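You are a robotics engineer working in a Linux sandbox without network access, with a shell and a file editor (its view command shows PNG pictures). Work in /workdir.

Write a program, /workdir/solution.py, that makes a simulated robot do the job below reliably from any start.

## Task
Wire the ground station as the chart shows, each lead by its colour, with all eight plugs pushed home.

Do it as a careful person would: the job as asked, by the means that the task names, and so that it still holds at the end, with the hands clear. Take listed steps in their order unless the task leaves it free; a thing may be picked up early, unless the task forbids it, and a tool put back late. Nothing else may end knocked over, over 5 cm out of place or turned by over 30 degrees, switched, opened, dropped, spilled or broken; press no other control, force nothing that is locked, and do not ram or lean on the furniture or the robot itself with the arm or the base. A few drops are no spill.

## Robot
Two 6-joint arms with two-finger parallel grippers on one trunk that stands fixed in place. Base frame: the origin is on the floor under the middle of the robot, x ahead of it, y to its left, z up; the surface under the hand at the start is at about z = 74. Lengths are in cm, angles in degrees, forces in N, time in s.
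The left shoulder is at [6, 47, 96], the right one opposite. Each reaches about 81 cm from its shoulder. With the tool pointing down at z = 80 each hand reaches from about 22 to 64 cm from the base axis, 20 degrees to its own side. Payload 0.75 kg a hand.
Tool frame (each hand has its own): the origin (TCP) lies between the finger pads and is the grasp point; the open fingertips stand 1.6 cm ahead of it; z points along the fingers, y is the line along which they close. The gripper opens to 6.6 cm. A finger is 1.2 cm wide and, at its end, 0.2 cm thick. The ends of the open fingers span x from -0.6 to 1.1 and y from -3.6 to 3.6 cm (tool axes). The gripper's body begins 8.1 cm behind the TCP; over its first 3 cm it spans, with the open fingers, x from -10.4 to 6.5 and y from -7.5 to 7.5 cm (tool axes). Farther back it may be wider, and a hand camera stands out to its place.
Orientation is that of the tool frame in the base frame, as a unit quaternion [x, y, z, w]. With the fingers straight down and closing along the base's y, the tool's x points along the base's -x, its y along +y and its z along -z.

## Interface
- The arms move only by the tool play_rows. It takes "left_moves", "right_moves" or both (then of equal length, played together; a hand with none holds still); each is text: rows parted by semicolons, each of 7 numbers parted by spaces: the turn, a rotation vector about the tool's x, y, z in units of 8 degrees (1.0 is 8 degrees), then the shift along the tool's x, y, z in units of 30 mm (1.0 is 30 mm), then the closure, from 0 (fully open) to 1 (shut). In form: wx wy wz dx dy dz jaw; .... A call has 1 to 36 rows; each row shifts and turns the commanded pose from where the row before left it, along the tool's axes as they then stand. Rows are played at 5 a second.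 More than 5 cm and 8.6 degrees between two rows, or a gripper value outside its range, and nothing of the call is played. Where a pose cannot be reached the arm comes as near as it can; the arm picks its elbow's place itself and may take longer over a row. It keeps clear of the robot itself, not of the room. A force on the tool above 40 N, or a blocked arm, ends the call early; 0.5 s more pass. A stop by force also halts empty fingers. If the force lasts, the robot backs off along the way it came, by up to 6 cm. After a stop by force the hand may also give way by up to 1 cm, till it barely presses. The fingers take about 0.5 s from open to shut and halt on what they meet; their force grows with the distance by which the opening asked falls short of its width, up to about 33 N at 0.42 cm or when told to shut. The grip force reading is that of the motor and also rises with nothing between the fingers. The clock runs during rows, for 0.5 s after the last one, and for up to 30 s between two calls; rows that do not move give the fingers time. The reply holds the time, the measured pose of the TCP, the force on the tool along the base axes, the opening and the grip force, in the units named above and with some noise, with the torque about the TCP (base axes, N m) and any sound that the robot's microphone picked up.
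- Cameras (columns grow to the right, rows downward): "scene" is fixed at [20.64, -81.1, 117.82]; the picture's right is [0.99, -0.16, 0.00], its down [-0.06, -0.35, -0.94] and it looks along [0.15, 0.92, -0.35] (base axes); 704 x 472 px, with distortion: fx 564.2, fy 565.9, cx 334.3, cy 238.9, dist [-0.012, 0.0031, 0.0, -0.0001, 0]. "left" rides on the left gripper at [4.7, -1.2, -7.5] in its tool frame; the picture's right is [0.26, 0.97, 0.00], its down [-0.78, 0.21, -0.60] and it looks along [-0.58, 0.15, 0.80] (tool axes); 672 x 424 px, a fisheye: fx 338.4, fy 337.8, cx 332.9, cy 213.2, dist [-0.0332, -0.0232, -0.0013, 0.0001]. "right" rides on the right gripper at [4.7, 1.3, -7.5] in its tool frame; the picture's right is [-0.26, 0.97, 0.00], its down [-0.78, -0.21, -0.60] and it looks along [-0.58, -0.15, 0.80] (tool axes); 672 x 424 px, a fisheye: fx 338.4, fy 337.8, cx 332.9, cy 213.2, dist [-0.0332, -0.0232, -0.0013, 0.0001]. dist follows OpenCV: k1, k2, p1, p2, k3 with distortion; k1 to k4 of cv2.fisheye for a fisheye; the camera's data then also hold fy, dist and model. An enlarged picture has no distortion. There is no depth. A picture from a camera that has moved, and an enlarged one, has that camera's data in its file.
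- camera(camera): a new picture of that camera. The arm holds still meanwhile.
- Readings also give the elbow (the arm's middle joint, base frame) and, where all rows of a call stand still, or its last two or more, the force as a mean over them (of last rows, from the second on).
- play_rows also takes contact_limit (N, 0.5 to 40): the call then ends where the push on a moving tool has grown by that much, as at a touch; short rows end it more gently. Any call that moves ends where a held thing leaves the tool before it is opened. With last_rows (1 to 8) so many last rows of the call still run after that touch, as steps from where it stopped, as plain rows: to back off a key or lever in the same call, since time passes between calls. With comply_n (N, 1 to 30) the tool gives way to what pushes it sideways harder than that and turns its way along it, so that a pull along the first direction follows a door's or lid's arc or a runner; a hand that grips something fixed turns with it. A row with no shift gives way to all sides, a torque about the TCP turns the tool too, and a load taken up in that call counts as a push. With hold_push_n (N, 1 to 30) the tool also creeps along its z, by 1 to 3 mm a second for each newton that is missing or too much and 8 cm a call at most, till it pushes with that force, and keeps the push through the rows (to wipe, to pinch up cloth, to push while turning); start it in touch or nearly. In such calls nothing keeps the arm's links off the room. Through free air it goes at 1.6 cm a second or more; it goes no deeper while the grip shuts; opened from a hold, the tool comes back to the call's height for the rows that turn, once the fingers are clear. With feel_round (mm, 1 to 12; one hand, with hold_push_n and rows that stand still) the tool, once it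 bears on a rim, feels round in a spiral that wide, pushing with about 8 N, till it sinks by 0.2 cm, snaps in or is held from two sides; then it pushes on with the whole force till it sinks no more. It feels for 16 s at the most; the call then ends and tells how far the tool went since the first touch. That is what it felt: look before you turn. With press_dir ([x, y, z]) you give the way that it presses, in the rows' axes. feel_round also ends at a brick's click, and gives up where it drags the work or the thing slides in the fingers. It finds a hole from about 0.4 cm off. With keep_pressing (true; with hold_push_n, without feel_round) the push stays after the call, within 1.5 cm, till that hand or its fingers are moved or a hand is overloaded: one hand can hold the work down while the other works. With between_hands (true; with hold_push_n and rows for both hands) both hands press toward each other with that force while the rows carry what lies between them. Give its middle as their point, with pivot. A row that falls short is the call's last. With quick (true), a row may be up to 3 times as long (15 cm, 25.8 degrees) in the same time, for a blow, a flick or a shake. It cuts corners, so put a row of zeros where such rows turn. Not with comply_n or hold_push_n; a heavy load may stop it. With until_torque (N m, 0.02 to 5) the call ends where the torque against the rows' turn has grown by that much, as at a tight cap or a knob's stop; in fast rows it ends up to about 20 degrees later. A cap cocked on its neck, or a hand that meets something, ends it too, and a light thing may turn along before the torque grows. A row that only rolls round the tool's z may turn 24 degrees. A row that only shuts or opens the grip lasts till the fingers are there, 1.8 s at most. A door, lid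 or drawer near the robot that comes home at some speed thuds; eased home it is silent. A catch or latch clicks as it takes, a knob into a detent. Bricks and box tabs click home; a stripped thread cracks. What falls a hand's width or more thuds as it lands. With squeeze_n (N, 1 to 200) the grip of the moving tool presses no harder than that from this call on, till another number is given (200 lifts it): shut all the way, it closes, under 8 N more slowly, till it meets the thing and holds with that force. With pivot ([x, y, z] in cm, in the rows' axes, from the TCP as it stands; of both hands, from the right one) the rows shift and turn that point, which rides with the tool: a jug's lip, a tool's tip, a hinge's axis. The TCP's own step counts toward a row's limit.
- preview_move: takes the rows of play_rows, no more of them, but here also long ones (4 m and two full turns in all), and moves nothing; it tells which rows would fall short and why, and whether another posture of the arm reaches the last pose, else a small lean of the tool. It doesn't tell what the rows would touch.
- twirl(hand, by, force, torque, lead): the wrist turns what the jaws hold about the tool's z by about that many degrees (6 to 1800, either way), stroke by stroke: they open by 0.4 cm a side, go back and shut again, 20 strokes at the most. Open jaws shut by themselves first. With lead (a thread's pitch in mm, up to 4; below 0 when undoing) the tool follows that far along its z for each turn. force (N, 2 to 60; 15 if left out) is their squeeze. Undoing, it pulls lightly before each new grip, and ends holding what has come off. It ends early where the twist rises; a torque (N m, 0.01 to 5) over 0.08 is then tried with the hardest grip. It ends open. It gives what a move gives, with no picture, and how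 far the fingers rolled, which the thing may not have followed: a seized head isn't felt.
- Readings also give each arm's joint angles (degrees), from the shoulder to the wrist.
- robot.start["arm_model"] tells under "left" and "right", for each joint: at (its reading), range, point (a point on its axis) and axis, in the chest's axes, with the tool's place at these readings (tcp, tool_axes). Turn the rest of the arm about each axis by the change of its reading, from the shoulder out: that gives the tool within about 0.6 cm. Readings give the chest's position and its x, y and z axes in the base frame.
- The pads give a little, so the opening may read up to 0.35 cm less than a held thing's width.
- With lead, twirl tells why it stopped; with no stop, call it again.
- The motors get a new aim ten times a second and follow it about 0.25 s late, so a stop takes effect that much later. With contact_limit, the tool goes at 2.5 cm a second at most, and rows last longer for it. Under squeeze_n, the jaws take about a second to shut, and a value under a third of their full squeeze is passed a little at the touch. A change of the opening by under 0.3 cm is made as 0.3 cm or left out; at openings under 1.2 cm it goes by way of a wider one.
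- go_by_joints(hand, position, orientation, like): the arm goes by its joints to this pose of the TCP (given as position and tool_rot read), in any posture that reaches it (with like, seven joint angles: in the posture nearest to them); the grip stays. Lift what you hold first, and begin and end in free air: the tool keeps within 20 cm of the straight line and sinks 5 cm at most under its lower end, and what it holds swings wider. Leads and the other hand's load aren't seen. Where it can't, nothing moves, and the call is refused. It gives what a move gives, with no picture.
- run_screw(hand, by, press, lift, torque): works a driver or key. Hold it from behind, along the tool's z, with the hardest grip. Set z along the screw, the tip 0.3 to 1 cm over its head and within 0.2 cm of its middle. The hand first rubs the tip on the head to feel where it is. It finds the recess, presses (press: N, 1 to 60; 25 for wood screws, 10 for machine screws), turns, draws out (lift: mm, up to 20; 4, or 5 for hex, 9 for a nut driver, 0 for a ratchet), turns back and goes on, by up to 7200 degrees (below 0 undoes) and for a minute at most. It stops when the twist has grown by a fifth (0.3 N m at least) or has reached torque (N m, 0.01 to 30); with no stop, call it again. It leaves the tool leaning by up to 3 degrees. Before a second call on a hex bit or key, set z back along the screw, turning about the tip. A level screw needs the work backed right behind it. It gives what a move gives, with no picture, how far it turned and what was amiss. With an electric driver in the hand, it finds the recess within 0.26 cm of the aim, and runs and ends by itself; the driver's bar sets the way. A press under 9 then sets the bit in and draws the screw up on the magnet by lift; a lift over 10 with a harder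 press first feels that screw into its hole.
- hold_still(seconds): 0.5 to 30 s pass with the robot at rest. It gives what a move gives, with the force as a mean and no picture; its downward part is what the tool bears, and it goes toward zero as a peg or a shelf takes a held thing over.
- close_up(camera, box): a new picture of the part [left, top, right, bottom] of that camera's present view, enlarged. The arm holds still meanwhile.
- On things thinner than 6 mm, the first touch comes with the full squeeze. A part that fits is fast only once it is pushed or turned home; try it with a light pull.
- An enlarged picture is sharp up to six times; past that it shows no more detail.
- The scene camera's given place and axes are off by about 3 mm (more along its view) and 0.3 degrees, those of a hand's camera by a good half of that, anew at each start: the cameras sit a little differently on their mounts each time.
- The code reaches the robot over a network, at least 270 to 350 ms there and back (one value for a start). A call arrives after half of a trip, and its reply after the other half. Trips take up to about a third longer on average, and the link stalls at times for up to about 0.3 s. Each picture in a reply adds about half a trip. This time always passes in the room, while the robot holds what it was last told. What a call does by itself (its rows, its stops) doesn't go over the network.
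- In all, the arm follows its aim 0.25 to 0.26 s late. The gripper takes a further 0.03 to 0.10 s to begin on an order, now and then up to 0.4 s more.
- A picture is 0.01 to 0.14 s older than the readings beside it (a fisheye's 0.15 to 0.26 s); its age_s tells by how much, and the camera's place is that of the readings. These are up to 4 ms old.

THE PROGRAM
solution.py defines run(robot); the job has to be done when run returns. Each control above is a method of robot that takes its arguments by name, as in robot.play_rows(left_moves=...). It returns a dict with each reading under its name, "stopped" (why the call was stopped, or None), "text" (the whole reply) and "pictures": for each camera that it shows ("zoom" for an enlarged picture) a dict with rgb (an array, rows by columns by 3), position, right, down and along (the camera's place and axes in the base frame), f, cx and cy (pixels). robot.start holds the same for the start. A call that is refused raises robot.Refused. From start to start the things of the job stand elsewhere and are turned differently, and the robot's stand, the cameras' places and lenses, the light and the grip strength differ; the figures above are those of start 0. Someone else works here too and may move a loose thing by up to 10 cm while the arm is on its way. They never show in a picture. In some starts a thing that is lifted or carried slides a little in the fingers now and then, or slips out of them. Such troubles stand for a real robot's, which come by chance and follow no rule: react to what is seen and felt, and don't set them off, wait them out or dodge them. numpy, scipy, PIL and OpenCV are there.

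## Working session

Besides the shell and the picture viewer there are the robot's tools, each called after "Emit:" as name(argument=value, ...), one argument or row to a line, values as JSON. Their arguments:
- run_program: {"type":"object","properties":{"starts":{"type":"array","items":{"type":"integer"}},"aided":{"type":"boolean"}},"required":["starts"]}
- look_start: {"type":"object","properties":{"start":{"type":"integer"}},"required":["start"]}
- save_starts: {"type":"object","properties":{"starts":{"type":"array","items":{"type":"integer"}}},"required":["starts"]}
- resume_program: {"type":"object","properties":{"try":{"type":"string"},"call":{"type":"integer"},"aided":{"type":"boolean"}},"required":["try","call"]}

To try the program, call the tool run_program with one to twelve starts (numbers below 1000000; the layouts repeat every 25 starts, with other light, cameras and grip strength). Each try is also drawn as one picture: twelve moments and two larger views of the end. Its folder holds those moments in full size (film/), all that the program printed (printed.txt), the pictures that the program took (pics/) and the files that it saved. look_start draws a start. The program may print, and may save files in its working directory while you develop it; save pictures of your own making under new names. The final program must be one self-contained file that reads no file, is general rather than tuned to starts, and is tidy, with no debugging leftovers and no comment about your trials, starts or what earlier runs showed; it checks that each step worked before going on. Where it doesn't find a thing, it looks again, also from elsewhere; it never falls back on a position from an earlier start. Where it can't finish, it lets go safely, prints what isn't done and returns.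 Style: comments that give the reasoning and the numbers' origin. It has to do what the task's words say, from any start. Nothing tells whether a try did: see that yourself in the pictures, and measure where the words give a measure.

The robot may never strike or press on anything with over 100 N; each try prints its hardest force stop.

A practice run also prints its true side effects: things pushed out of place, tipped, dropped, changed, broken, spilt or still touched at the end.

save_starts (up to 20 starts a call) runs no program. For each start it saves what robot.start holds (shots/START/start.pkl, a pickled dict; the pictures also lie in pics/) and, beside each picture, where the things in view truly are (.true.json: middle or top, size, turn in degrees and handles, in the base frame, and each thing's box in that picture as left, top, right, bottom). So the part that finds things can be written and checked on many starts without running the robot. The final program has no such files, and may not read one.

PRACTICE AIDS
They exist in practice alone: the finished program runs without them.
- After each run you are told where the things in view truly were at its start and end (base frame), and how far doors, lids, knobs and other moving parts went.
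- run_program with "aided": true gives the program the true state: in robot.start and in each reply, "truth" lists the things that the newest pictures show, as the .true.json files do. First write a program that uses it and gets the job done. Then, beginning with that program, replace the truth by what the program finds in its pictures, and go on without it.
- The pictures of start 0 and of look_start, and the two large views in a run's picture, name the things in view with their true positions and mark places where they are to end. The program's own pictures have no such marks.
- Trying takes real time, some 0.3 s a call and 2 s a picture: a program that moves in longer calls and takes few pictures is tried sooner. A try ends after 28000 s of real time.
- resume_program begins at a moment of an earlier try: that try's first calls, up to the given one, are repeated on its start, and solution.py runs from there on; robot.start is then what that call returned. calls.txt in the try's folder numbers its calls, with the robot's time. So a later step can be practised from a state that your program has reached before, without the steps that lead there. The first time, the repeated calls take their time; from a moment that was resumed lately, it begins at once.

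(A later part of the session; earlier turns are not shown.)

Emit:
run_program(
  starts=[25,26,36,39,41,42,43,44,45,46,47,48],
)

```text
start 25: the program ran to its end; ended at 2026 s after 975 calls; force stops 2, the hardest at 40 N; side effects: none; picture: runs/020_start25/film.png
truly, at the start (base frame, cm): power lead middle [30.9, -4.9, 74.3]; power plug middle [40.1, 2.8, 74.7], turned -68.0 degrees; power plug middle [42.8, -3.8, 74.7], turned -68.0 degrees; power lead middle [34.1, 20.7, 74.3]; power plug middle [45.6, 24.3, 74.7], turned -90.0 degrees; power plug middle [45.5, 17.1, 74.7], turned -90.0 degrees; video lead middle [34.8, -17.4, 74.3]; video plug middle [45.4, -11.1, 74.7], turned -76.0 degrees; video plug middle [47.1, -18.1, 74.7], turned -76.0 degrees; video lead middle [27.2, -22.3, 74.4]; video plug middle [39.5, -22.4, 74.7], turned -107.0 degrees; video plug middle [37.4, -29.3, 74.7], turned -107.0 degrees; propeller carton middle [42.0, 36.0, 74.9], turned -6.0 degrees
truly, at the end (base frame, cm): power lead middle [40.7, 2.5, 76.3]; power plug middle [49.3, 11.6, 78.4], turned -90.0 degrees; power plug middle [49.2, 4.2, 78.4], turned -91.0 degrees; power lead middle [39.9, 3.6, 76.6]; power plug middle [49.3, -8.6, 78.4], turned -91.0 degrees; power plug middle [49.2, 16.4, 78.5], turned -167.0 degrees; video lead middle [41.6, -10.2, 76.6]; video plug middle [49.5, -22.2, 78.4], turned -90.0 degrees; video plug middle [49.5, -0.6, 78.4], turned -90.0 degrees; video lead middle [38.2, -20.8, 76.1]; video plug middle [49.5, -14.6, 78.4], turned -90.0 degrees; video plug middle [49.5, -27.0, 78.4], turned -90.0 degrees; propeller carton middle [42.0, 36.0, 74.9], turned -6.0 degrees; brown pizza-style box right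 front ear middle [32.6, 46.4, 74.1], turned to -0.0 degrees (shut 90.0, open 0.0); brown pizza-style box right side middle [41.8, 46.4, 74.1], turned to 0.0 degrees (shut 90.0, open 0.0); brown pizza-style box wall top middle [30.0, 57.5, 74.1], turned to -0.0 degrees (shut 90.0, open 0.0)
truly, parts that move: brown pizza-style box right front ear turns from 90 (shut) to 0 (open) degrees: -0 at the start, -0 to -0 on the way, -0 at the end; brown pizza-style box right side turns from 90 (shut) to 0 (open) degrees: 0 at the start, 0 to 0 on the way, 0 at the end; brown pizza-style box wall top turns from 90 (shut) to 0 (open) degrees: -0 at the start, -0 to -0 on the way, -0 at the end; brown pizza-style box right back ear turns from 90 (shut) to 0 (open) degrees: 0 at the start, 0 to 0 on the way, 0 at the end

start 26: the program ran to its end; ended at 2150 s after 1043 calls; force stops 0; side effects: none; picture: runs/020_start26/film.png
truly, at the start (base frame, cm): power lead middle [27.8, 9.8, 74.3]; power plug middle [39.7, 8.0, 74.7], turned -116.0 degrees; power plug middle [36.5, 1.6, 74.7], turned -116.0 degrees; power lead middle [26.9, 21.7, 74.3]; power plug middle [38.9, 22.3, 74.7], turned -105.0 degrees; power plug middle [37.1, 15.4, 74.7], turned -105.0 degrees; video lead middle [27.1, -4.3, 74.3]; video plug middle [39.3, -3.6, 74.7], turned -104.0 degrees; video plug middle [37.5, -10.6, 74.7], turned -104.0 degrees; video lead middle [29.2, -27.5, 74.3]; video plug middle [38.1, -19.1, 74.7], turned -64.0 degrees; video plug middle [41.3, -25.5, 74.7], turned -64.0 degrees; propeller carton middle [37.0, 41.0, 74.9], turned -6.0 degrees; wiring chart middle [66.6, 13.6, 87.3], turned -90.0 degrees
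truly, at the end (base frame, cm): power lead middle [33.1, 12.5, 76.3]; power plug middle [44.3, 16.6, 78.4], turned -90.0 degrees; power plug middle [44.2, 9.2, 78.4], turned -90.0 degrees; power lead middle [34.8, 9.7, 76.9]; power plug middle [44.3, 21.4, 78.4], turned -90.0 degrees; power plug middle [44.3, -3.6, 78.4], turned -90.0 degrees; video lead middle [34.4, -6.1, 76.1]; video plug middle [44.4, 4.4, 78.4], turned -91.0 degrees; video plug middle [44.5, -17.2, 78.4], turned -90.0 degrees; video lead middle [33.2, -15.7, 76.2]; video plug middle [44.5, -9.6, 78.4], turned -90.0 degrees; video plug middle [44.5, -22.0, 78.4], turned -90.0 degrees; propeller carton middle [37.0, 41.0, 74.9], turned -6.0 degrees; brown pizza-style box right front ear middle [27.6, 51.4, 74.1], turned to -0.0 degrees (shut 90.0, open 0.0); brown pizza-style box right side middle [36.8, 51.4, 74.1], turned to 0.0 degrees (shut 90.0, open 0.0); brown pizza-style box right back ear middle [45.9, 51.5, 74.1], turned to 0.0 degrees (shut 90.0, open 0.0)
truly, parts that move: brown pizza-style box right front ear turns from 90 (shut) to 0 (open) degrees: -0 at the start, -0 to -0 on the way, -0 at the end; brown pizza-style box right side turns from 90 (shut) to 0 (open) degrees: 0 at the start, 0 to 0 on the way, 0 at the end; brown pizza-style box right back ear turns from 90 (shut) to 0 (open) degrees: 0 at the start, 0 to 0 on the way, 0 at the end; brown pizza-style box front wall turns from 90 (shut) to 0 (open) degrees: -0 at the start, -0 to -0 on the way, -0 at the end; brown pizza-style box right lid wing turns from 90 (shut) to 0 (open) degrees: 0 at the start, 0 to 0 on the way, 0 at the end; brown pizza-style box wall top turns from 90 (shut) to 0 (open) degrees: -0 at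 the start, -0 to -0 on the way, -0 at the end; brown pizza-style box inner wall turns from 90 (shut) to 0 (open) degrees: -0 at the start, -0 to -0 on the way, -0 at the end

start 36: the program ran to its end; ended at 783 s after 392 calls; force stops 0; side effects: none; picture: runs/020_start36/film.png
truly, at the start (base frame, cm): power lead middle [29.4, 9.3, 74.3]; power plug middle [41.2, 7.3, 74.7], turned -117.0 degrees; power plug middle [38.0, 0.8, 74.7], turned -117.0 degrees; power lead middle [35.7, 19.6, 74.3]; power plug middle [47.8, 18.6, 74.7], turned -112.0 degrees; power plug middle [45.0, 11.9, 74.7], turned -112.0 degrees; video lead middle [29.6, -5.2, 74.3]; video plug middle [41.8, -6.5, 74.7], turned -113.0 degrees; video plug middle [39.0, -13.1, 74.7], turned -113.0 degrees; video lead middle [35.5, -16.3, 74.3]; video plug middle [47.5, -20.0, 74.7], turned -130.0 degrees; video plug middle [42.9, -25.6, 74.7], turned -130.0 degrees; propeller carton middle [42.0, 36.0, 74.9], turned -6.0 degrees; wiring chart middle [71.6, 3.7, 87.3], turned -92.0 degrees
truly, at the end (base frame, cm): power lead middle [38.1, 7.7, 76.2]; power plug middle [49.3, 11.6, 78.4], turned -90.0 degrees; power plug middle [49.3, 4.2, 78.4], turned -90.0 degrees; power lead middle [39.9, 4.1, 76.7]; power plug middle [49.3, 16.4, 78.4], turned -90.0 degrees; power plug middle [49.3, -8.7, 78.4], turned -88.0 degrees; video lead middle [41.4, -11.4, 76.7]; video plug middle [49.5, -22.2, 78.4], turned -90.0 degrees; video plug middle [49.5, -0.6, 78.4], turned -90.0 degrees; video lead middle [38.3, -21.8, 76.1]; video plug middle [49.5, -14.6, 78.4], turned -90.0 degrees; video plug middle [49.5, -27.0, 78.4], turned -90.0 degrees; propeller carton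 middle [42.0, 36.0, 74.9], turned -6.0 degrees; brown pizza-style box right front ear middle [32.6, 46.4, 74.1], turned to -0.0 degrees (shut 90.0, open 0.0); brown pizza-style box right side middle [41.8, 46.4, 74.1], turned to 0.0 degrees (shut 90.0, open 0.0); brown pizza-style box wall top middle [30.0, 57.5, 74.1], turned to -0.0 degrees (shut 90.0, open 0.0)
truly, parts that move: brown pizza-style box right front ear turns from 90 (shut) to 0 (open) degrees: -0 at the start, -0 to -0 on the way, -0 at the end; brown pizza-style box right side turns from 90 (shut) to 0 (open) degrees: 0 at the start, 0 to 0 on the way, 0 at the end; brown pizza-style box wall top turns from 90 (shut) to 0 (open) degrees: -0 at the start, -0 to -0 on the way, -0 at the end; brown pizza-style box right back ear turns from 90 (shut) to 0 (open) degrees: 0 at the start, 0 to 0 on the way, 0 at the end; brown pizza-style box right lid wing turns from 90 (shut) to 0 (open) degrees: 0 at the start, 0 to 0 on the way, 0 at the end; brown pizza-style box front wall turns from 90 (shut) to 0 (open) degrees: -0 at the start, -0 to -0 on the way, -0 at the end

start 39: the program ran to its end; ended at 841 s after 465 calls; force stops 3, the hardest at 40 N; side effects: none; picture: runs/020_start39/film.png
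truly, at the start (base frame, cm): power lead middle [31.8, -7.3, 76.4]; power plug middle [39.5, 0.3, 74.7], turned -79.0 degrees; power plug middle [43.8, -5.2, 74.9], turned 11.0 degrees; power lead middle [29.0, 5.8, 74.3]; power plug middle [38.5, 13.3, 74.7], turned -69.0 degrees; power plug middle [41.0, 6.6, 74.7], turned -69.0 degrees; video lead middle [32.8, -12.9, 74.3]; video plug middle [45.6, -12.0, 74.7], turned -96.0 degrees; video plug middle [42.9, -18.2, 74.7], turned -101.0 degrees; video lead middle [29.4, -29.6, 74.3]; video plug middle [40.8, -24.8, 74.7], turned -84.0 degrees; video plug middle [41.5, -32.0, 74.7], turned -84.0 degrees; propeller carton middle [42.0, 31.0, 74.9], turned -6.0 degrees; brown pizza-style box right front ear middle [32.6, 41.4, 74.1], turned to -0.0 degrees (shut 90.0, open 0.0)
truly, at the end (base frame, cm): power lead middle [38.2, 1.7, 76.3]; power plug middle [49.3, 6.6, 78.4], turned -90.0 degrees; power plug middle [49.2, -0.8, 78.4], turned -90.0 degrees; power lead middle [39.7, -1.1, 76.7]; power plug middle [49.3, 11.4, 78.4], turned -90.0 degrees; power plug middle [49.2, -13.6, 78.4], turned -89.0 degrees; video lead middle [39.1, -16.4, 76.4]; video plug middle [49.5, -5.6, 78.4], turned -90.0 degrees; video plug middle [49.5, -27.2, 78.4], turned -90.0 degrees; video lead middle [38.2, -25.6, 76.2]; video plug middle [49.5, -19.6, 78.4], turned -90.0 degrees; video plug middle [49.5, -32.0, 78.4], turned -90.0 degrees; brown pizza-style box right front ear middle [32.6, 41.4, 74.1], turned to -0.0 degrees (shut 90.0, open 0.0); propeller carton middle [42.0, 31.0, 74.9], turned -6.0 degrees; brown pizza-style box right side middle [41.8, 41.4, 74.1], turned to 0.0 degrees (shut 90.0, open 0.0);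 brown pizza-style box wall top middle [30.0, 52.5, 74.1], turned to -0.0 degrees (shut 90.0, open 0.0)
truly, parts that move: brown pizza-style box right front ear turns from 90 (shut) to 0 (open) degrees: -0 at the start, -0 to -0 on the way, -0 at the end; brown pizza-style box right side turns from 90 (shut) to 0 (open) degrees: 0 at the start, 0 to 0 on the way, 0 at the end; brown pizza-style box wall top turns from 90 (shut) to 0 (open) degrees: -0 at the start, -0 to -0 on the way, -0 at the end; brown pizza-style box right back ear turns from 90 (shut) to 0 (open) degrees: 0 at the start, 0 to 0 on the way, 0 at the end; brown pizza-style box right lid wing turns from 90 (shut) to 0 (open) degrees: 0 at the start, 0 to 0 on the way, 0 at the end; brown pizza-style box front wall turns from 90 (shut) to 0 (open) degrees: -0 at the start, -0 to -0 on the way, -0 at the end

start 41: the program ran to its end; ended at 664 s after 337 calls; force stops 0; side effects: none; picture: runs/020_start41/film.png
truly, at the start (base frame, cm): power lead middle [28.8, 4.0, 74.4]; power plug middle [40.5, 4.0, 74.7], turned -108.0 degrees; power plug middle [38.9, -3.0, 74.7], turned -109.0 degrees; power lead middle [35.7, 8.2, 74.3]; power plug middle [43.5, 17.4, 74.7], turned -57.0 degrees; power plug middle [47.3, 11.3, 74.7], turned -58.0 degrees; video lead middle [27.5, -15.3, 74.3]; video plug middle [38.1, -9.2, 74.7], turned -77.0 degrees; video plug middle [39.7, -16.3, 74.7], turned -78.0 degrees; video lead middle [27.3, -25.8, 74.3]; video plug middle [38.9, -22.0, 74.7], turned -89.0 degrees; video plug middle [39.0, -29.2, 74.7], turned -89.0 degrees; propeller carton middle [42.0, 36.0, 74.9], turned -6.0 degrees
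truly, at the end (base frame, cm): power lead middle [38.4, 6.3, 76.2]; power plug middle [49.3, 11.6, 78.4], turned -90.0 degrees; power plug middle [49.3, 4.2, 78.4], turned -91.0 degrees; power lead middle [43.3, 3.8, 77.4]; power plug middle [49.3, 16.4, 78.4], turned -90.0 degrees; power plug middle [49.3, -8.6, 78.4], turned 177.0 degrees; video lead middle [41.1, -11.3, 77.1]; video plug middle [49.5, -22.2, 78.4], turned -90.0 degrees; video plug middle [49.5, -0.6, 78.4], turned -89.0 degrees; video lead middle [38.2, -20.9, 76.2]; video plug middle [49.5, -14.6, 78.4], turned -90.0 degrees; video plug middle [49.5, -27.0, 78.4], turned -90.0 degrees; propeller carton middle [42.0, 36.0, 74.9], turned -6.0 degrees; brown pizza-style box right side middle [41.8, 46.4, 74.1], turned to 0.0 degrees (shut 90.0, open 0.0); brown pizza-style box wall top middle [30.0, 57.5, 74.1], turned to -0.0 degrees (shut 90.0, open 0.0); brown pizza-style box front wall middle [32.8, 57.5, 74.1], turned to -0.0 degrees (shut 90.0, open 0.0)
truly, parts that move: brown pizza-style box right front ear turns from 90 (shut) to 0 (open) degrees: -0 at the start, -0 to -0 on the way, -0 at the end; brown pizza-style box right side turns from 90 (shut) to 0 (open) degrees: 0 at the start, 0 to 0 on the way, 0 at the end; brown pizza-style box wall top turns from 90 (shut) to 0 (open) degrees: -0 at the start, -0 to -0 on the way, -0 at the end; brown pizza-style box right back ear turns from 90 (shut) to 0 (open) degrees: 0 at the start, 0 to 0 on the way, 0 at the end; brown pizza-style box right lid wing turns from 90 (shut) to 0 (open) degrees: 0 at the start, 0 to 0 on the way, 0 at the end; brown pizza-style box front wall turns from 90 (shut) to 0 (open) degrees: -0 at the start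, -0 to -0 on the way, -0 at the end

start 42: the program ran to its end; ended at 622 s after 337 calls; force stops 0; side effects: none; picture: runs/020_start42/film.png
truly, at the start (base frame, cm): power lead middle [30.2, 5.0, 74.3]; power plug middle [42.1, 6.8, 74.7], turned -99.0 degrees; power plug middle [41.0, -0.3, 74.7], turned -99.0 degrees; power lead middle [31.7, 14.4, 74.3]; power plug middle [42.3, 20.1, 74.7], turned -79.0 degrees; power plug middle [43.7, 13.0, 74.7], turned -79.0 degrees; video lead middle [35.4, -10.9, 74.3]; video plug middle [47.2, -7.4, 74.7], turned -90.0 degrees; video plug middle [47.1, -14.6, 74.7], turned -91.0 degrees; video lead middle [34.1, -28.0, 74.3]; video plug middle [45.7, -24.2, 74.7], turned -89.0 degrees; video plug middle [45.9, -31.4, 74.7], turned -89.0 degrees; propeller carton middle [42.0, 36.0, 74.9], turned -6.0 degrees
truly, at the end (base frame, cm): power lead middle [39.1, 5.0, 76.8]; power plug middle [49.3, 11.6, 78.4], turned -90.0 degrees; power plug middle [49.3, 4.2, 78.4], turned -90.0 degrees; power lead middle [39.7, 3.8, 76.7]; power plug middle [49.3, 16.4, 78.4], turned -88.0 degrees; power plug middle [49.2, -8.6, 78.5], turned -91.0 degrees; video lead middle [39.1, -11.5, 76.5]; video plug middle [49.5, -0.6, 78.4], turned -90.0 degrees; video plug middle [49.5, -22.2, 78.4], turned -90.0 degrees; video lead middle [38.2, -20.6, 76.2]; video plug middle [49.5, -14.6, 78.4], turned -90.0 degrees; video plug middle [49.5, -27.0, 78.4], turned -90.0 degrees; propeller carton middle [42.0, 36.0, 74.9], turned -6.0 degrees; brown pizza-style box right side middle [41.8, 46.4, 74.1], turned to 0.0 degrees (shut 90.0, open 0.0); brown pizza-style box right back ear middle [50.9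, 46.5, 74.1], turned to 0.0 degrees (shut 90.0, open 0.0); brown pizza-style box middle [41.8, 57.5, 74.1], turned -90.0 degrees
truly, parts that move: brown pizza-style box right front ear turns from 90 (shut) to 0 (open) degrees: -0 at the start, -0 to -0 on the way, -0 at the end; brown pizza-style box right side turns from 90 (shut) to 0 (open) degrees: 0 at the start, 0 to 0 on the way, 0 at the end; brown pizza-style box wall top turns from 90 (shut) to 0 (open) degrees: -0 at the start, -0 to -0 on the way, -0 at the end; brown pizza-style box right back ear turns from 90 (shut) to 0 (open) degrees: 0 at the start, 0 to 0 on the way, 0 at the end; brown pizza-style box front wall turns from 90 (shut) to 0 (open) degrees: -0 at the start, -0 to -0 on the way, -0 at the end; brown pizza-style box right lid wing turns from 90 (shut) to 0 (open) degrees: 0 at the start, 0 to 0 on the way, 0 at the end

start 43: the program ran to its end; ended at 684 s after 359 calls; force stops 0; side effects: none; picture: runs/020_start43/film.png
truly, at the start (base frame, cm): power lead middle [38.5, -14.9, 74.3]; power plug middle [46.7, -6.2, 74.7], turned -61.0 degrees; power plug middle [50.3, -12.5, 74.7], turned -61.0 degrees; power lead middle [29.2, 0.1, 74.2]; power plug middle [41.2, 0.7, 74.7], turned -104.0 degrees; power plug middle [39.4, -6.2, 74.7], turned -104.0 degrees; video lead middle [38.0, -20.0, 74.5]; video plug middle [50.3, -17.0, 74.7], turned -91.0 degrees; video plug middle [49.2, -24.0, 74.7], turned -88.0 degrees; video lead middle [39.2, -30.7, 74.3]; video plug middle [51.1, -27.7, 74.7], turned -93.0 degrees; video plug middle [50.7, -34.9, 74.7], turned -93.0 degrees; propeller carton middle [47.0, 26.0, 74.9], turned -6.0 degrees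; brown pizza-style box right front ear middle [37.6, 36.4, 74.1], turned to -0.0 degrees (shut 90.0, open 0.0); brown pizza-style box right side middle [46.8, 36.4, 74.1], turned to 0.0 degrees (shut 90.0, open 0.0)
truly, at the end (base frame, cm): power lead middle [43.0, -2.1, 76.4]; power plug middle [54.3, 1.6, 78.4], turned -90.0 degrees; power plug middle [54.3, -5.8, 78.4], turned -90.0 degrees; power lead middle [45.4, -8.0, 76.2]; power plug middle [54.3, 6.4, 78.4], turned -89.0 degrees; power plug middle [54.2, -18.6, 78.3], turned -90.0 degrees; video lead middle [46.7, -20.5, 77.0]; video plug middle [54.5, -32.2, 78.4], turned -91.0 degrees; video plug middle [54.5, -10.6, 78.4], turned -90.0 degrees; video lead middle [43.2, -31.0, 76.2]; video plug middle [54.5, -24.6, 78.4], turned -90.0 degrees; video plug middle [54.5, -37.0, 78.4], turned -90.0 degrees; brown pizza-style box right front ear middle [37.6, 36.4, 74.1], turned to -0.0 degrees (shut 90.0, open 0.0); brown pizza-style box inner wall middle [32.3, 47.5, 74.1], turned to -0.0 degrees (shut 90.0, open 0.0); brown pizza-style box wall top middle [35.0, 47.5, 74.1], turned to -0.0 degrees (shut 90.0, open 0.0); brown pizza-style box front wall middle [37.8, 47.5, 74.1], turned to -0.0 degrees (shut 90.0, open 0.0)
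truly, parts that move: brown pizza-style box right front ear turns from 90 (shut) to 0 (open) degrees: -0 at the start, -0 to -0 on the way, -0 at the end; brown pizza-style box right side turns from 90 (shut) to 0 (open) degrees: 0 at the start, 0 to 0 on the way, 0 at the end; brown pizza-style box inner wall turns from 90 (shut) to 0 (open) degrees: -0 at the start, -0 to -0 on the way, -0 at the end; brown pizza-style box wall top turns from 90 (shut) to 0 (open) degrees: -0 at the start, -0 to -0 on the way, -0 at the end; brown pizza-style box front wall turns from 90 (shut) to 0 (open) degrees: -0 at the start, -0 to -0 on the way, -0 at the end; brown pizza-style box right back ear turns from 90 (shut) to 0 (open) degrees: 0 at the start, 0 to 0 on the way, 0 at the end; brown pizza-style box right lid wing turns from 90 (shut) to 0 (open) degrees: 0 at the start, 0 to 0 on the way, 0 at the end

start 44: the program ran to its end; ended at 543 s after 301 calls; force stops 0; side effects: none; picture: runs/020_start44/film.png
truly, at the start (base frame, cm): power lead middle [31.3, -2.7, 74.3]; power plug middle [42.8, 1.0, 74.7], turned -90.0 degrees; power plug middle [42.8, -6.2, 74.7], turned -90.0 degrees; power lead middle [33.9, 14.6, 74.3]; power plug middle [45.9, 12.9, 74.7], turned -116.0 degrees; power plug middle [42.7, 6.4, 74.7], turned -116.0 degrees; video lead middle [31.0, -17.8, 74.3]; video plug middle [43.0, -15.2, 74.7], turned -95.0 degrees; video plug middle [42.4, -22.4, 74.7], turned -95.0 degrees; video lead middle [32.4, -35.8, 74.3]; video plug middle [41.7, -27.8, 74.7], turned -66.0 degrees; video plug middle [44.6, -34.4, 74.7], turned -66.0 degrees; propeller carton middle [42.0, 31.0, 74.9], turned -6.0 degrees; brown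 pizza-style box right front ear middle [32.6, 41.4, 74.1], turned to -0.0 degrees (shut 90.0, open 0.0); brown pizza-style box right side middle [41.8, 41.4, 74.1], turned to 0.0 degrees (shut 90.0, open 0.0); wiring chart middle [74.3, 3.0, 87.3], turned -89.0 degrees
truly, at the end (base frame, cm): power lead middle [39.1, 0.0, 76.8]; power plug middle [49.3, 6.6, 78.4], turned -90.0 degrees; power plug middle [49.3, -0.8, 78.4], turned -90.0 degrees; power lead middle [39.7, -1.2, 76.7]; power plug middle [49.3, 11.4, 78.4], turned -89.0 degrees; power plug middle [49.2, -13.6, 78.4], turned -90.0 degrees; video lead middle [41.2, -16.4, 77.0]; video plug middle [49.5, -27.2, 78.4], turned -90.0 degrees; video plug middle [49.5, -5.6, 78.4], turned -89.0 degrees; video lead middle [38.2, -25.6, 76.2]; video plug middle [49.5, -19.6, 78.4], turned -90.0 degrees; video plug middle [49.5, -32.0, 78.4], turned -90.0 degrees; brown pizza-style box right front ear middle [32.6, 41.4, 74.1], turned to -0.0 degrees (shut 90.0, open 0.0); propeller carton middle [42.0, 31.0, 74.9], turned -6.0 degrees; brown pizza-style box right side middle [41.8, 41.4, 74.1], turned to 0.0 degrees (shut 90.0, open 0.0); brown pizza-style box front wall middle [32.8, 52.5, 74.1], turned to -0.0 degrees (shut 90.0, open 0.0)
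truly, parts that move: brown pizza-style box right front ear turns from 90 (shut) to 0 (open) degrees: -0 at the start, -0 to -0 on the way, -0 at the end; brown pizza-style box right side turns from 90 (shut) to 0 (open) degrees: 0 at the start, 0 to 0 on the way, 0 at the end; brown pizza-style box wall top turns from 90 (shut) to 0 (open) degrees: -0 at the start, -0 to -0 on the way, -0 at the end; brown pizza-style box right back ear turns from 90 (shut) to 0 (open) degrees: 0 at the start, 0 to 0 on the way, 0 at the end; brown pizza-style box front wall turns from 90 (shut) to 0 (open) degrees: -0 at the start, -0 to -0 on the way, -0 at the end

start 45: the program ran to its end; ended at 1657 s after 796 calls; force stops 1, the hardest at 40 N; side effects: none; picture: runs/020_start45/film.png
truly, at the start (base frame, cm): power lead middle [30.6, 1.7, 74.3]; power plug middle [42.6, 3.0, 74.7], turned -101.0 degrees; power plug middle [41.2, -4.1, 74.7], turned -101.0 degrees; power lead middle [27.0, 13.7, 74.3]; power plug middle [38.9, 15.9, 74.7], turned -97.0 degrees; power plug middle [38.0, 8.7, 74.7], turned -97.0 degrees; video lead middle [31.9, -15.6, 74.3]; video plug middle [43.0, -10.5, 74.7], turned -82.0 degrees; video plug middle [44.0, -17.6, 74.7], turned -82.0 degrees; video lead middle [34.6, -32.1, 74.3]; video plug middle [42.4, -22.7, 74.7], turned -57.0 degrees; video plug middle [46.4, -28.7, 74.7], turned -57.0 degrees; propeller carton middle [42.0, 36.0, 74.9], turned -6.0 degrees
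truly, at the end (base frame, cm): power lead middle [43.7, 7.1, 77.8]; power plug middle [49.2, 4.2, 78.5], turned -116.0 degrees; power plug middle [49.2, 11.6, 78.4], turned -89.0 degrees; power lead middle [42.2, 4.7, 78.6]; power plug middle [49.1, 16.3, 78.4], turned -90.0 degrees; power plug middle [49.3, -8.6, 78.5], turned -176.0 degrees; video lead middle [39.9, -10.7, 77.2]; video plug middle [49.5, -22.2, 78.4], turned -91.0 degrees; video plug middle [49.4, -0.6, 78.4], turned -90.0 degrees; video lead middle [38.2, -20.6, 76.3]; video plug middle [49.5, -14.6, 78.4], turned -90.0 degrees; video plug middle [49.5, -27.0, 78.4], turned -90.0 degrees; propeller carton middle [42.0, 36.0, 74.9], turned -6.0 degrees; brown pizza-style box right front ear middle [32.6, 46.4, 74.1], turned to -0.0 degrees (shut 90.0, open 0.0); brown pizza-style box right side middle [41.8, 46.4, 74.1], turned to 0.0 degrees (shut 90.0, open 0.0); brown pizza-style box wall top middle [30.0, 57.5, 74.1], turned to -0.0 degrees (shut 90.0, open 0.0)
truly, parts that move: brown pizza-style box right front ear turns from 90 (shut) to 0 (open) degrees: -0 at the start, -0 to -0 on the way, -0 at the end; brown pizza-style box right side turns from 90 (shut) to 0 (open) degrees: 0 at the start, 0 to 0 on the way, 0 at the end; brown pizza-style box wall top turns from 90 (shut) to 0 (open) degrees: -0 at the start, -0 to -0 on the way, -0 at the end; brown pizza-style box right back ear turns from 90 (shut) to 0 (open) degrees: 0 at the start, 0 to 0 on the way, 0 at the end; brown pizza-style box right lid wing turns from 90 (shut) to 0 (open) degrees: 0 at the start, 0 to 0 on the way, 0 at the end

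start 46: the program ran to its end; ended at 1273 s after 663 calls; force stops 1, the hardest at 40 N; side effects: none; picture: runs/020_start46/film.png
truly, at the start (base frame, cm): power lead middle [30.2, 5.2, 74.4]; power plug middle [42.7, 8.4, 74.7], turned -93.0 degrees; power plug middle [40.5, 2.5, 74.7], turned -80.0 degrees; power lead middle [27.5, 13.6, 74.3]; power plug middle [37.8, 19.8, 74.7], turned -76.0 degrees; power plug middle [39.5, 12.8, 74.7], turned -76.0 degrees; video lead middle [31.8, -3.5, 74.4]; video plug middle [43.4, -5.1, 74.7], turned -116.0 degrees; video plug middle [41.2, -12.0, 74.7], turned -118.0 degrees; video lead middle [34.0, -26.1, 74.3]; video plug middle [44.2, -19.2, 74.7], turned -73.0 degrees; video plug middle [46.3, -26.1, 74.7], turned -73.0 degrees; propeller carton middle [42.0, 36.0, 74.9], turned -6.0 degrees; brown pizza-style box right front ear middle [32.6, 46.4, 74.1], turned to -0.0 degrees (shut 90.0, open 0.0); brown pizza-style box right side middle [41.8, 46.4, 74.1], turned to 0.0 degrees (shut 90.0, open 0.0)
truly, at the end (base frame, cm): power lead middle [40.5, 3.0, 76.1]; power plug middle [49.3, 11.6, 78.4], turned -90.0 degrees; power plug middle [49.2, 4.2, 78.4], turned -89.0 degrees; power lead middle [40.4, 5.2, 76.1]; power plug middle [49.3, 16.4, 78.4], turned -89.0 degrees; power plug middle [49.3, -8.6, 78.4], turned -91.0 degrees; video lead middle [39.3, -10.8, 76.3]; video plug middle [49.5, -0.6, 78.4], turned -90.0 degrees; video plug middle [49.5, -22.2, 78.4], turned -91.0 degrees; video lead middle [38.2, -21.0, 76.2]; video plug middle [49.5, -14.6, 78.4], turned -90.0 degrees; video plug middle [49.5, -27.0, 78.4], turned -90.0 degrees; propeller carton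 middle [42.0, 36.0, 74.9], turned -6.0 degrees; brown pizza-style box right front ear middle [32.6, 46.4, 74.1], turned to -0.0 degrees (shut 90.0, open 0.0); brown pizza-style box right side middle [41.8, 46.4, 74.1], turned to 0.0 degrees (shut 90.0, open 0.0); brown pizza-style box wall top middle [30.0, 57.5, 74.1], turned to -0.0 degrees (shut 90.0, open 0.0)
truly, parts that move: brown pizza-style box right front ear turns from 90 (shut) to 0 (open) degrees: -0 at the start, -0 to -0 on the way, -0 at the end; brown pizza-style box right side turns from 90 (shut) to 0 (open) degrees: 0 at the start, 0 to 0 on the way, 0 at the end; brown pizza-style box wall top turns from 90 (shut) to 0 (open) degrees: -0 at the start, -0 to -0 on the way, -0 at the end; brown pizza-style box right back ear turns from 90 (shut) to 0 (open) degrees: 0 at the start, 0 to 0 on the way, 0 at the end

start 47: the program ran to its end; ended at 750 s after 409 calls; force stops 1, the hardest at 40 N; side effects: none; picture: runs/020_start47/film.png
truly, at the start (base frame, cm): power lead middle [36.0, -10.4, 74.3]; power plug middle [47.2, -6.2, 74.7], turned -87.0 degrees; power plug middle [47.7, -13.4, 74.7], turned -87.0 degrees; power lead middle [32.8, -0.2, 74.3]; power plug middle [41.1, 8.6, 74.7], turned -61.0 degrees; power plug middle [44.6, 2.3, 74.7], turned -61.0 degrees; video lead middle [26.9, -15.2, 74.4]; video plug middle [36.9, -10.8, 74.7], turned -85.0 degrees; video plug middle [39.7, -14.9, 74.7], turned -77.0 degrees; video lead middle [34.8, -41.9, 74.3]; video plug middle [43.0, -32.8, 74.7], turned -59.0 degrees; video plug middle [46.7, -39.0, 74.7], turned -59.0 degrees; propeller carton middle [42.0, 26.0, 74.9], turned -6.0 degrees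; brown pizza-style box right front ear middle [32.6, 36.4, 74.1], turned to -0.0 degrees (shut 90.0, open 0.0); brown pizza-style box right side middle [41.8, 36.4, 74.1], turned to 0.0 degrees (shut 90.0, open 0.0)
truly, at the end (base frame, cm): power lead middle [38.0, -2.2, 76.5]; power plug middle [49.2, 1.6, 78.5], turned -90.0 degrees; power plug middle [49.3, -5.8, 78.4], turned -89.0 degrees; power lead middle [40.6, -7.5, 77.0]; power plug middle [49.2, 6.3, 78.4], turned -88.0 degrees; power plug middle [49.2, -18.6, 78.4], turned -90.0 degrees; video lead middle [39.1, -21.5, 76.4]; video plug middle [49.5, -10.6, 78.4], turned -90.0 degrees; video plug middle [49.5, -32.2, 78.4], turned -90.0 degrees; video lead middle [38.2, -30.6, 76.2]; video plug middle [49.5, -24.6, 78.4], turned -90.0 degrees; video plug middle [49.5, -37.0, 78.4], turned -90.0 degrees; brown pizza-style box right front ear middle [32.6, 36.4, 74.1], turned to -0.0 degrees (shut 90.0, open 0.0); brown pizza-style box right side middle [41.8, 36.4, 74.1], turned to 0.0 degrees (shut 90.0, open 0.0); brown pizza-style box wall top middle [30.0, 47.5, 74.1], turned to -0.0 degrees (shut 90.0, open 0.0); brown pizza-style box front wall middle [32.8, 47.5, 74.1], turned to -0.0 degrees (shut 90.0, open 0.0)
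truly, parts that move: brown pizza-style box right front ear turns from 90 (shut) to 0 (open) degrees: -0 at the start, -0 to -0 on the way, -0 at the end; brown pizza-style box right side turns from 90 (shut) to 0 (open) degrees: 0 at the start, 0 to 0 on the way, 0 at the end; brown pizza-style box wall top turns from 90 (shut) to 0 (open) degrees: -0 at the start, -0 to -0 on the way, -0 at the end; brown pizza-style box inner wall turns from 90 (shut) to 0 (open) degrees: -0 at the start, -0 to -0 on the way, -0 at the end; brown pizza-style box front wall turns from 90 (shut) to 0 (open) degrees: -0 at the start, -0 to -0 on the way, -0 at the end; brown pizza-style box right back ear turns from 90 (shut) to 0 (open) degrees: 0 at the start, 0 to 0 on the way, 0 at the end; brown pizza-style box right lid wing turns from 90 (shut) to 0 (open) degrees: 0 at the start, 0 to 0 on the way, 0 at the end

start 48: the program ran to its end; ended at 575 s after 312 calls; force stops 0; side effects: none; picture: runs/020_start48/film.png
truly, at the start (base frame, cm): power lead middle [33.7, 6.7, 74.3]; power plug middle [45.7, 7.7, 74.7], turned -102.0 degrees; power plug middle [44.2, 0.7, 74.7], turned -102.0 degrees; power lead middle [29.7, 20.5, 74.3]; power plug middle [41.5, 22.8, 74.7], turned -96.0 degrees; power plug middle [40.7, 15.6, 74.7], turned -96.0 degrees; video lead middle [27.7, -8.4, 74.3]; video plug middle [39.9, -8.8, 74.7], turned -109.0 degrees; video plug middle [37.5, -15.6, 74.7], turned -109.0 degrees; video lead middle [29.7, -22.4, 74.3]; video plug middle [42.0, -23.3, 74.7], turned -111.0 degrees; video plug middle [39.3, -30.0, 74.7], turned -111.0 degrees; propeller carton middle [42.0, 36.0, 74.9], turned -6.0 degrees;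 brown pizza-style box right front ear middle [32.6, 46.4, 74.1], turned to -0.0 degrees (shut 90.0, open 0.0)
truly, at the end (base frame, cm): power lead middle [39.0, 7.1, 77.5]; power plug middle [49.3, 11.6, 78.4], turned -90.0 degrees; power plug middle [49.3, 4.2, 78.4], turned -90.0 degrees; power lead middle [39.7, 4.2, 76.7]; power plug middle [49.3, 16.4, 78.4], turned -89.0 degrees; power plug middle [49.3, -8.6, 78.4], turned -91.0 degrees; video lead middle [41.2, -11.3, 76.9]; video plug middle [49.5, -22.2, 78.4], turned -90.0 degrees; video plug middle [49.5, -0.6, 78.4], turned -89.0 degrees; video lead middle [38.2, -20.6, 76.1]; video plug middle [49.5, -14.6, 78.4], turned -90.0 degrees; video plug middle [49.5, -27.0, 78.4], turned -90.0 degrees; propeller carton middle [42.0, 36.0, 74.9], turned -6.0 degrees; brown pizza-style box right front ear middle [32.6, 46.4, 74.1], turned to -0.0 degrees (shut 90.0, open 0.0); brown pizza-style box right side middle [41.8, 46.4, 74.1], turned to 0.0 degrees (shut 90.0, open 0.0); brown pizza-style box wall top middle [30.0, 57.5, 74.1], turned to -0.0 degrees (shut 90.0, open 0.0)
truly, parts that move: brown pizza-style box right front ear turns from 90 (shut) to 0 (open) degrees: -0 at the start, -0 to -0 on the way, -0 at the end; brown pizza-style box right side turns from 90 (shut) to 0 (open) degrees: 0 at the start, 0 to 0 on the way, 0 at the end; brown pizza-style box wall top turns from 90 (shut) to 0 (open) degrees: -0 at the start, -0 to -0 on the way, -0 at the end; brown pizza-style box right back ear turns from 90 (shut) to 0 (open) degrees: 0 at the start, 0 to 0 on the way, 0 at the end; brown pizza-style box front wall turns from 90 (shut) to 0 (open) degrees: -0 at the start, -0 to -0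 on the way, -0 at the end; brown pizza-style box right lid wing turns from 90 (shut) to 0 (open) degrees: 0 at the start, 0 to 0 on the way, 0 at the end; brown pizza-style box lid turns from 90 (shut) to 0 (open) degrees: -0 at the start, -0 to -0 on the way, -0 at the end
```

```bash
cd /workdir && cat > dev/story.sh <<'E'
#!/bin/bash
grep -E "=====|FAILED|SNAG|HOIST|RETRY|END|UNWIND|Error|heard: (pop|thud)|stopped" /workdir/runs/$1/log.txt | sed -E 's/===== //; s/  +/ /g; s/FAILED the /F:/; s/RECEIVER/RX/; s/RECORDER/REC/; s/MONITOR/MON/; s/POWER OUT/P/; s/right /R/; s/left /L/; s/TEXT //; s/heard: //; s/stopped in row.*(force|blocked).*/STOP \1/; s/plug is not where it was seen/moved/; s/plug had to be drawn clear first/drag/; s/(0\.[0-9][0-9])[0-9]*/\1/g; s/([0-9]\.[0-9][0-9])[0-9]+/\1/g' | cut -c1-60 | tr '\n' ';'; echo
E
chmod +x dev/story.sh; for s in 25 26 45 46; do echo "--- $s"; dev/story.sh 020_start$s; cat runs/020_start$s/printed.txt; done
```

```text
--- 25
[3] black [-4.9 22.3] L25 P A;[42] red [-10.4 8.2] L25 P B;[71] STOP force;[80] red P B L25 POWER OUT B;[114] red [-7. 2.] L25 RX DC IN;[145] yellow [ -3.9 -12.8] R25 [-11. -3.];[160] yellow [-6.8 -6.4] R25 RX AV OUT;[193] black [-5. 29.6] L25 MON DC IN;[224] white [-12.5 -17.7] R25 MON AV IN;[258] white [-13. -23.7] R25 REC AV OUT;[290] yellow [-4.9 5.8] R25 REC AV IN;[292] F:moved;[292] yellow [-4.4 5.7] L-25 [-13. 25.5];[295] F:moved;[295] yellow [-4.8 5.7] R35 REC AV IN;[298] FAILED a seated plug leaves the fingers no room;[301] yellow RX AV OUT R25 [ -9. -16.5];[311] pop;[314] pop;[331] black MON DC IN L25 MONITOR DC IN;[337] F:socket is empty;[352] black P A L25 POWER OUT A;[362] pop;[395] yellow [ -8.3 -16.8] R15 REC AV IN;[427] yellow [-12.2 1.8] R25 RX AV OUT;[458] black [-18.1 -12.3] R25 MON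 DC IN;[464] F:fingers missed the plug;[467] black [-17.8 -12.2] R15 MON DC IN;[473] F:fingers missed the plug;[476] black [-17.8 -12.2] R35 MON DC IN;[482] F:fingers missed the plug;[485] black [-17.8 -12.2] R25 MON DC IN;[491] F:fingers missed the plug;[494] black [-17.7 -12.3] R15 MON DC IN;[500] F:fingers missed the plug;[543] black P A L25 [-7. 22.5];[555] pop;[557] HOIST [-12. 12. 41.];[566] black [-13.2 -5.1] R25 MON DC IN;[569] F:moved;[569] black [-14.3 -3.6] L35 MON DC IN;[572] F:moved;[577] black [-13.1 -5.4] R15 MON DC IN;[582] SNAG RX AV OUT 0.18 1.77;[584] F:fingers missed the plug;[587] black [-13.8 -3.8] L35 MON DC IN;[592] SNAG RX AV OUT 1.31 0.56;[596] stopped in row 36 (Lhand): the held thing left the too;[596] FAILED stopped in row 36 (Lhand): the held thing left ;[601] black [-8.2 24.4] L25 P A;[635] black [-16.4 -2. ] R15 [-7. -4.5];[640] SNAG RX AV OUT 0.84 0.0;[640] FAILED a cord stays over the plug;[643] yellow RX AV OUT R25 [-21. -6.];[653] pop;[668] black [-20.4 -11.6] R35 MON DC IN;[674] F:fingers missed the plug;[677] black [-19.8 -10.9] R25 [-7. 0.];[683] F:fingers missed the plug;[686] black [-19.8 -10.9] R35 MON DC IN;[692] F:fingers missed the plug;[695] black [-19.7 -10.8] R35 [-7. 0.];[701] F:fingers missed the plug;[717] black P A L25 [-7. 25.5];[729] pop;[731] HOIST [-8. 14. 41.];[742] yellow [-22. -2.3] R25 RX AV OUT;[770] STOP force;[771] RETRY;[794] black [-7.3 26.9] L25 P A;[807] F:drag;[809] black [-7.4 23. ] L15 P A;[821] F:drag;[823] black [-6.8 27.5] L35 P A;[835] F:drag;[837] black [-14.1 9.3] L25 MON DC IN;[869] black [-7.1 20.9] L25 P A;[871] FAILED a seated plug leaves the fingers no room;[871] red P B L25 [-11. 25.5];[881] pop;[890] black [-7.2 20.8] L15 P A;[920] red [-11.3 24.1] L25 P B;[975] END 8;
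--- 26
[9] red [-5.7 7.6] L25 [-17. 21.];[26] red [-9.1 2. ] L25 RX DC IN;[63] yellow [ -8.2 -10.1] R35 RX AV OUT;[76] F:socket is not where it should be;[84] white [ -7.8 -19.2] R15 MON AV IN;[116] white [ -4.1 -24.6] R25 REC AV OUT;[147] yellow [-14.6 -6.2] R25 REC AV IN;[180] yellow [-6.9 -3.5] R25 RX AV OUT;[210] black [-6.5 22.4] L15 P A;[243] black [-8.4 15.6] L25 MON DC IN;[274] red [-15.7 20.9] L25 P B;[276] F:moved;[278] red [-13.9 13. ] L15 P B;[282] SNAG P A 0.0 0.93;[287] pop;[290] F:drag;[310] black MON DC IN L25 MONITOR DC IN;[316] F:socket is empty;[333] black [-7.8 1.5] L35 MON DC IN;[338] SNAG RX AV OUT 0.07 1.08;[346] F:drag;[348] black [-6.9 -3.1] R25 MON DC IN;[379] red [-15.8 15.3] L35 P B;[382] F:moved;[382] red [-14.3 13.6] L25 P B;[386] SNAG P A 0.0 1.12;[391] pop;[394] F:drag;[413] black MON DC IN R25 MONITOR DC IN;[419] F:socket is empty;[437] black [-3.7 0.8] R35 MON DC IN;[439] FAILED a seated plug leaves the fingers no room;[439] yellow RX AV OUT R25 [-19. 0.];[449] pop;[458] black [-24.6 -4.2] R15 MON DC IN;[464] F:fingers missed the plug;[467] black [-24.7 -3.6] L15 MON DC IN;[474] F:fingers missed the plug;[477] black [-24.6 -3.8] R25 MON DC IN;[484] F:fingers missed the plug;[487] black [-24.5 -3.3] R15 MON DC IN;[493] F:fingers missed the plug;[496] black [-24.1 -1.8] L25 MON DC IN;[499] F:moved;[513] yellow [-18. 0.3] R25 RX AV OUT;[549] black [-2.2 20. ] L15 MON DC IN;[552] F:moved;[567] black P A L15 [-7. 24.];[577] pop;[579] HOIST [-12. 12. 41.];[590] red [-14.2 21.8] L15 P B;[622] black [-7.2 23.9] L25 P A;[655] black [-16.9 6.7] L25 MON DC IN;[667] F:plug sits badly in the fingers;[675] black [-22.4 -4.9] R35 MON DC IN;[682] F:fingers missed the plug;[685] black [-22.5 -4.2] R25 MON DC IN;[691] F:fingers missed the plug;[694] black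 [-22.3 -4. ] R15 MON DC IN;[700] F:fingers missed the plug;[703] black [-22.4 -4.4] L35 MON DC IN;[710] F:fingers missed the plug;[713] black [-22.4 -4.4] R25 [-7. -3.];[720] F:fingers missed the plug;[723] black [-22.4 -4.4] L25 [-17. 6.];[726] F:moved;[745] black [-23. -6.4] R35 MON DC IN;[747] F:moved;[786] black [-1.5 21.3] L15 [-9. 27.];[788] FAILED a seated plug leaves the fingers no room;[805] red P B L15 [-9. 27.];[816] pop;[825] black [-22.8 -6.1] R15 [-17. 4.5];[828] F:moved;[841] red [-8.8 27.3] L15 P B;[912] black P A L25 [-7. 24.];[922] pop;[924] HOIST [-8. 12. 41.];[935] black [-6.8 24.4] L15 P A;[968] black [-9.1 2. ] L35 MON DC IN;[972] SNAG RX AV OUT 0.82 1.40;[980] F:drag;[982] black [-12.2 4.3] L15 MON DC IN;[1043] END 8;
--- 45
[7] black [-12.6 13.9] L25 [-15. 6.];[24] red [-8.1 8.3] L25 P B;[34] F:plug sits badly in the fingers;[42] black [-11.6 21. ] L25 [-21. 3.];[56] black [-17.9 0.6] L25 P A;[88] red [-9.2 1.5] L35 P B;[126] black [-11.8 5.3] L25 [-17. 4.5];[140] yellow [-7.5 -4.8] R0 [-17. -9.];[143] F:moved;[143] yellow [-7.7 -5.3] R25 [-19. -3.];[159] black [-14.8 3.1] R15 MON DC IN;[190] red [-6.4 26.8] L25 RX DC IN;[193] F:moved;[193] red [-7.8 24. ] L35 RX DC IN;[195] FAILED a seated plug leaves the fingers no room;[195] black P A L25 [-11. 3.];[206] pop;[215] red [-7.8 23.9] L15 RX DC IN;[217] F:moved;[217] red [-11. 22.] L25 RX DC IN;[247] black [-8.7 2.1] L25 P A;[255] pop;[259] F:socket is not where it should be;[278] black MON DC IN R15 MONITOR DC IN;[284] F:socket is empty;[289] yellow [ -6.9 -12.1] R25 RX AV OUT;[322] white [ -8.3 -17.6] R15 MON AV IN;[354] white [ -4. -23.] R15 REC AV OUT;[385] yellow [-18.8 5.8] R25 REC AV IN;[417] black [-7.2 11.2] L35 MON DC IN;[420] F:moved;[423] black [-7.7 9.6] R25 MON DC IN;[426] FAILED a seated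 plug leaves the fingers no room;[429] red RX DC IN L25 [-15. 10.5];[440] pop;[449] red [-14.5 7.8] L25 [-21. 4.5];[463] black [-10.2 8.2] R35 MON DC IN;[499] black [-19. 11.5] L15 P A;[521] RETRY;[544] red [-20.8 0.1] R15 RX DC IN;[547] F:moved;[549] red [-12. 6.] L25 RX DC IN;[552] F:moved;[552] red [-12.5 6.8] R25 RX DC IN;[566] F:drag;[568] red [-17.4 10.6] L35 RX DC IN;[573] SNAG P A 0.22 0.0;[582] F:drag;[582] UNWIND;[583] thud;[585] red [-25.2 11.3] L15 RX DC IN;[614] STOP force;[623] red RX DC IN L15 RECEIVER DC IN;[629] F:socket is empty;[661] red [-4.1 4.6] R35 RX DC IN;[665] SNAG RX AV OUT 0.03 1.97;[673] F:drag;[675] red [-9.3 7.8] L25 RX DC IN;[680] SNAG MON DC IN 0.28 0.95;[680] FAILED a cord stays over the plug;[683] black MON DC IN R35 [-17. 6.];[695] pop;[704] red [-15.1 11.5] L15 RX DC IN;[738] black [-16.4 4.2] R35 MON DC IN;[796] END 8;
--- 46
[13] white [ -4.4 -20.9] R15 REC AV OUT;[47] yellow [-9.5 -6.6] R25 [-13. -1.5];[61] white [ -6.6 -13.9] R15 MON AV IN;[91] yellow [-12.8 -1.9] R25 REC AV IN;[129] red [-9.7 3. ] R25 RX DC IN;[151] RETRY;[174] yellow [-8.7 10.8] R35 RX AV OUT;[178] SNAG RX DC IN 0.0 1.45;[186] F:drag;[188] yellow [-7.8 4. ] R25 RX AV OUT;[218] black [-11.2 17.6] L35 MON DC IN;[231] F:socket is not where it should be;[239] black [-12.7 23.1] L25 P A;[272] black [-11.4 13.9] L25 [-19. 10.5];[286] black [-17.7 9.9] L25 [-17. 4.5];[298] thud;[300] red [-7.9 14.2] L0 [-15. 16.5];[313] thud;[314] black [-16.2 2.4] R15 MON DC IN;[346] red [-16.2 18.1] L25 P B;[349] F:moved;[351] red [-14.2 15.3] L15 P B;[355] SNAG P A 0.66 0.0;[357] thud | STOP force;[357] FAILED STOP force;[360] red [-14.1 15.2] L15 P B;[364] SNAG P A 0.57 0.0;[370] pop, pop;[373] F:drag;[379] black P A L25 POWER OUT A;[385] F:socket is empty;[401] black MON DC IN R15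 MONITOR DC IN;[407] F:socket is empty;[427] black [-8.3 3.1] R25 MON DC IN;[431] SNAG RX AV OUT 0.0 0.83;[439] F:drag;[441] black [-15.2 3.7] R35 MON DC IN;[473] black [-10.5 17.3] L15 P A;[508] red [-27. 20.4] L35 P B;[514] F:fingers missed the plug;[517] red [-26.6 19.5] L25 P B;[543] RETRY;[574] red P B L25 POWER OUT B;[580] F:socket is empty;[608] red [-3.5 16.3] L25 P B;[663] END 8;
```

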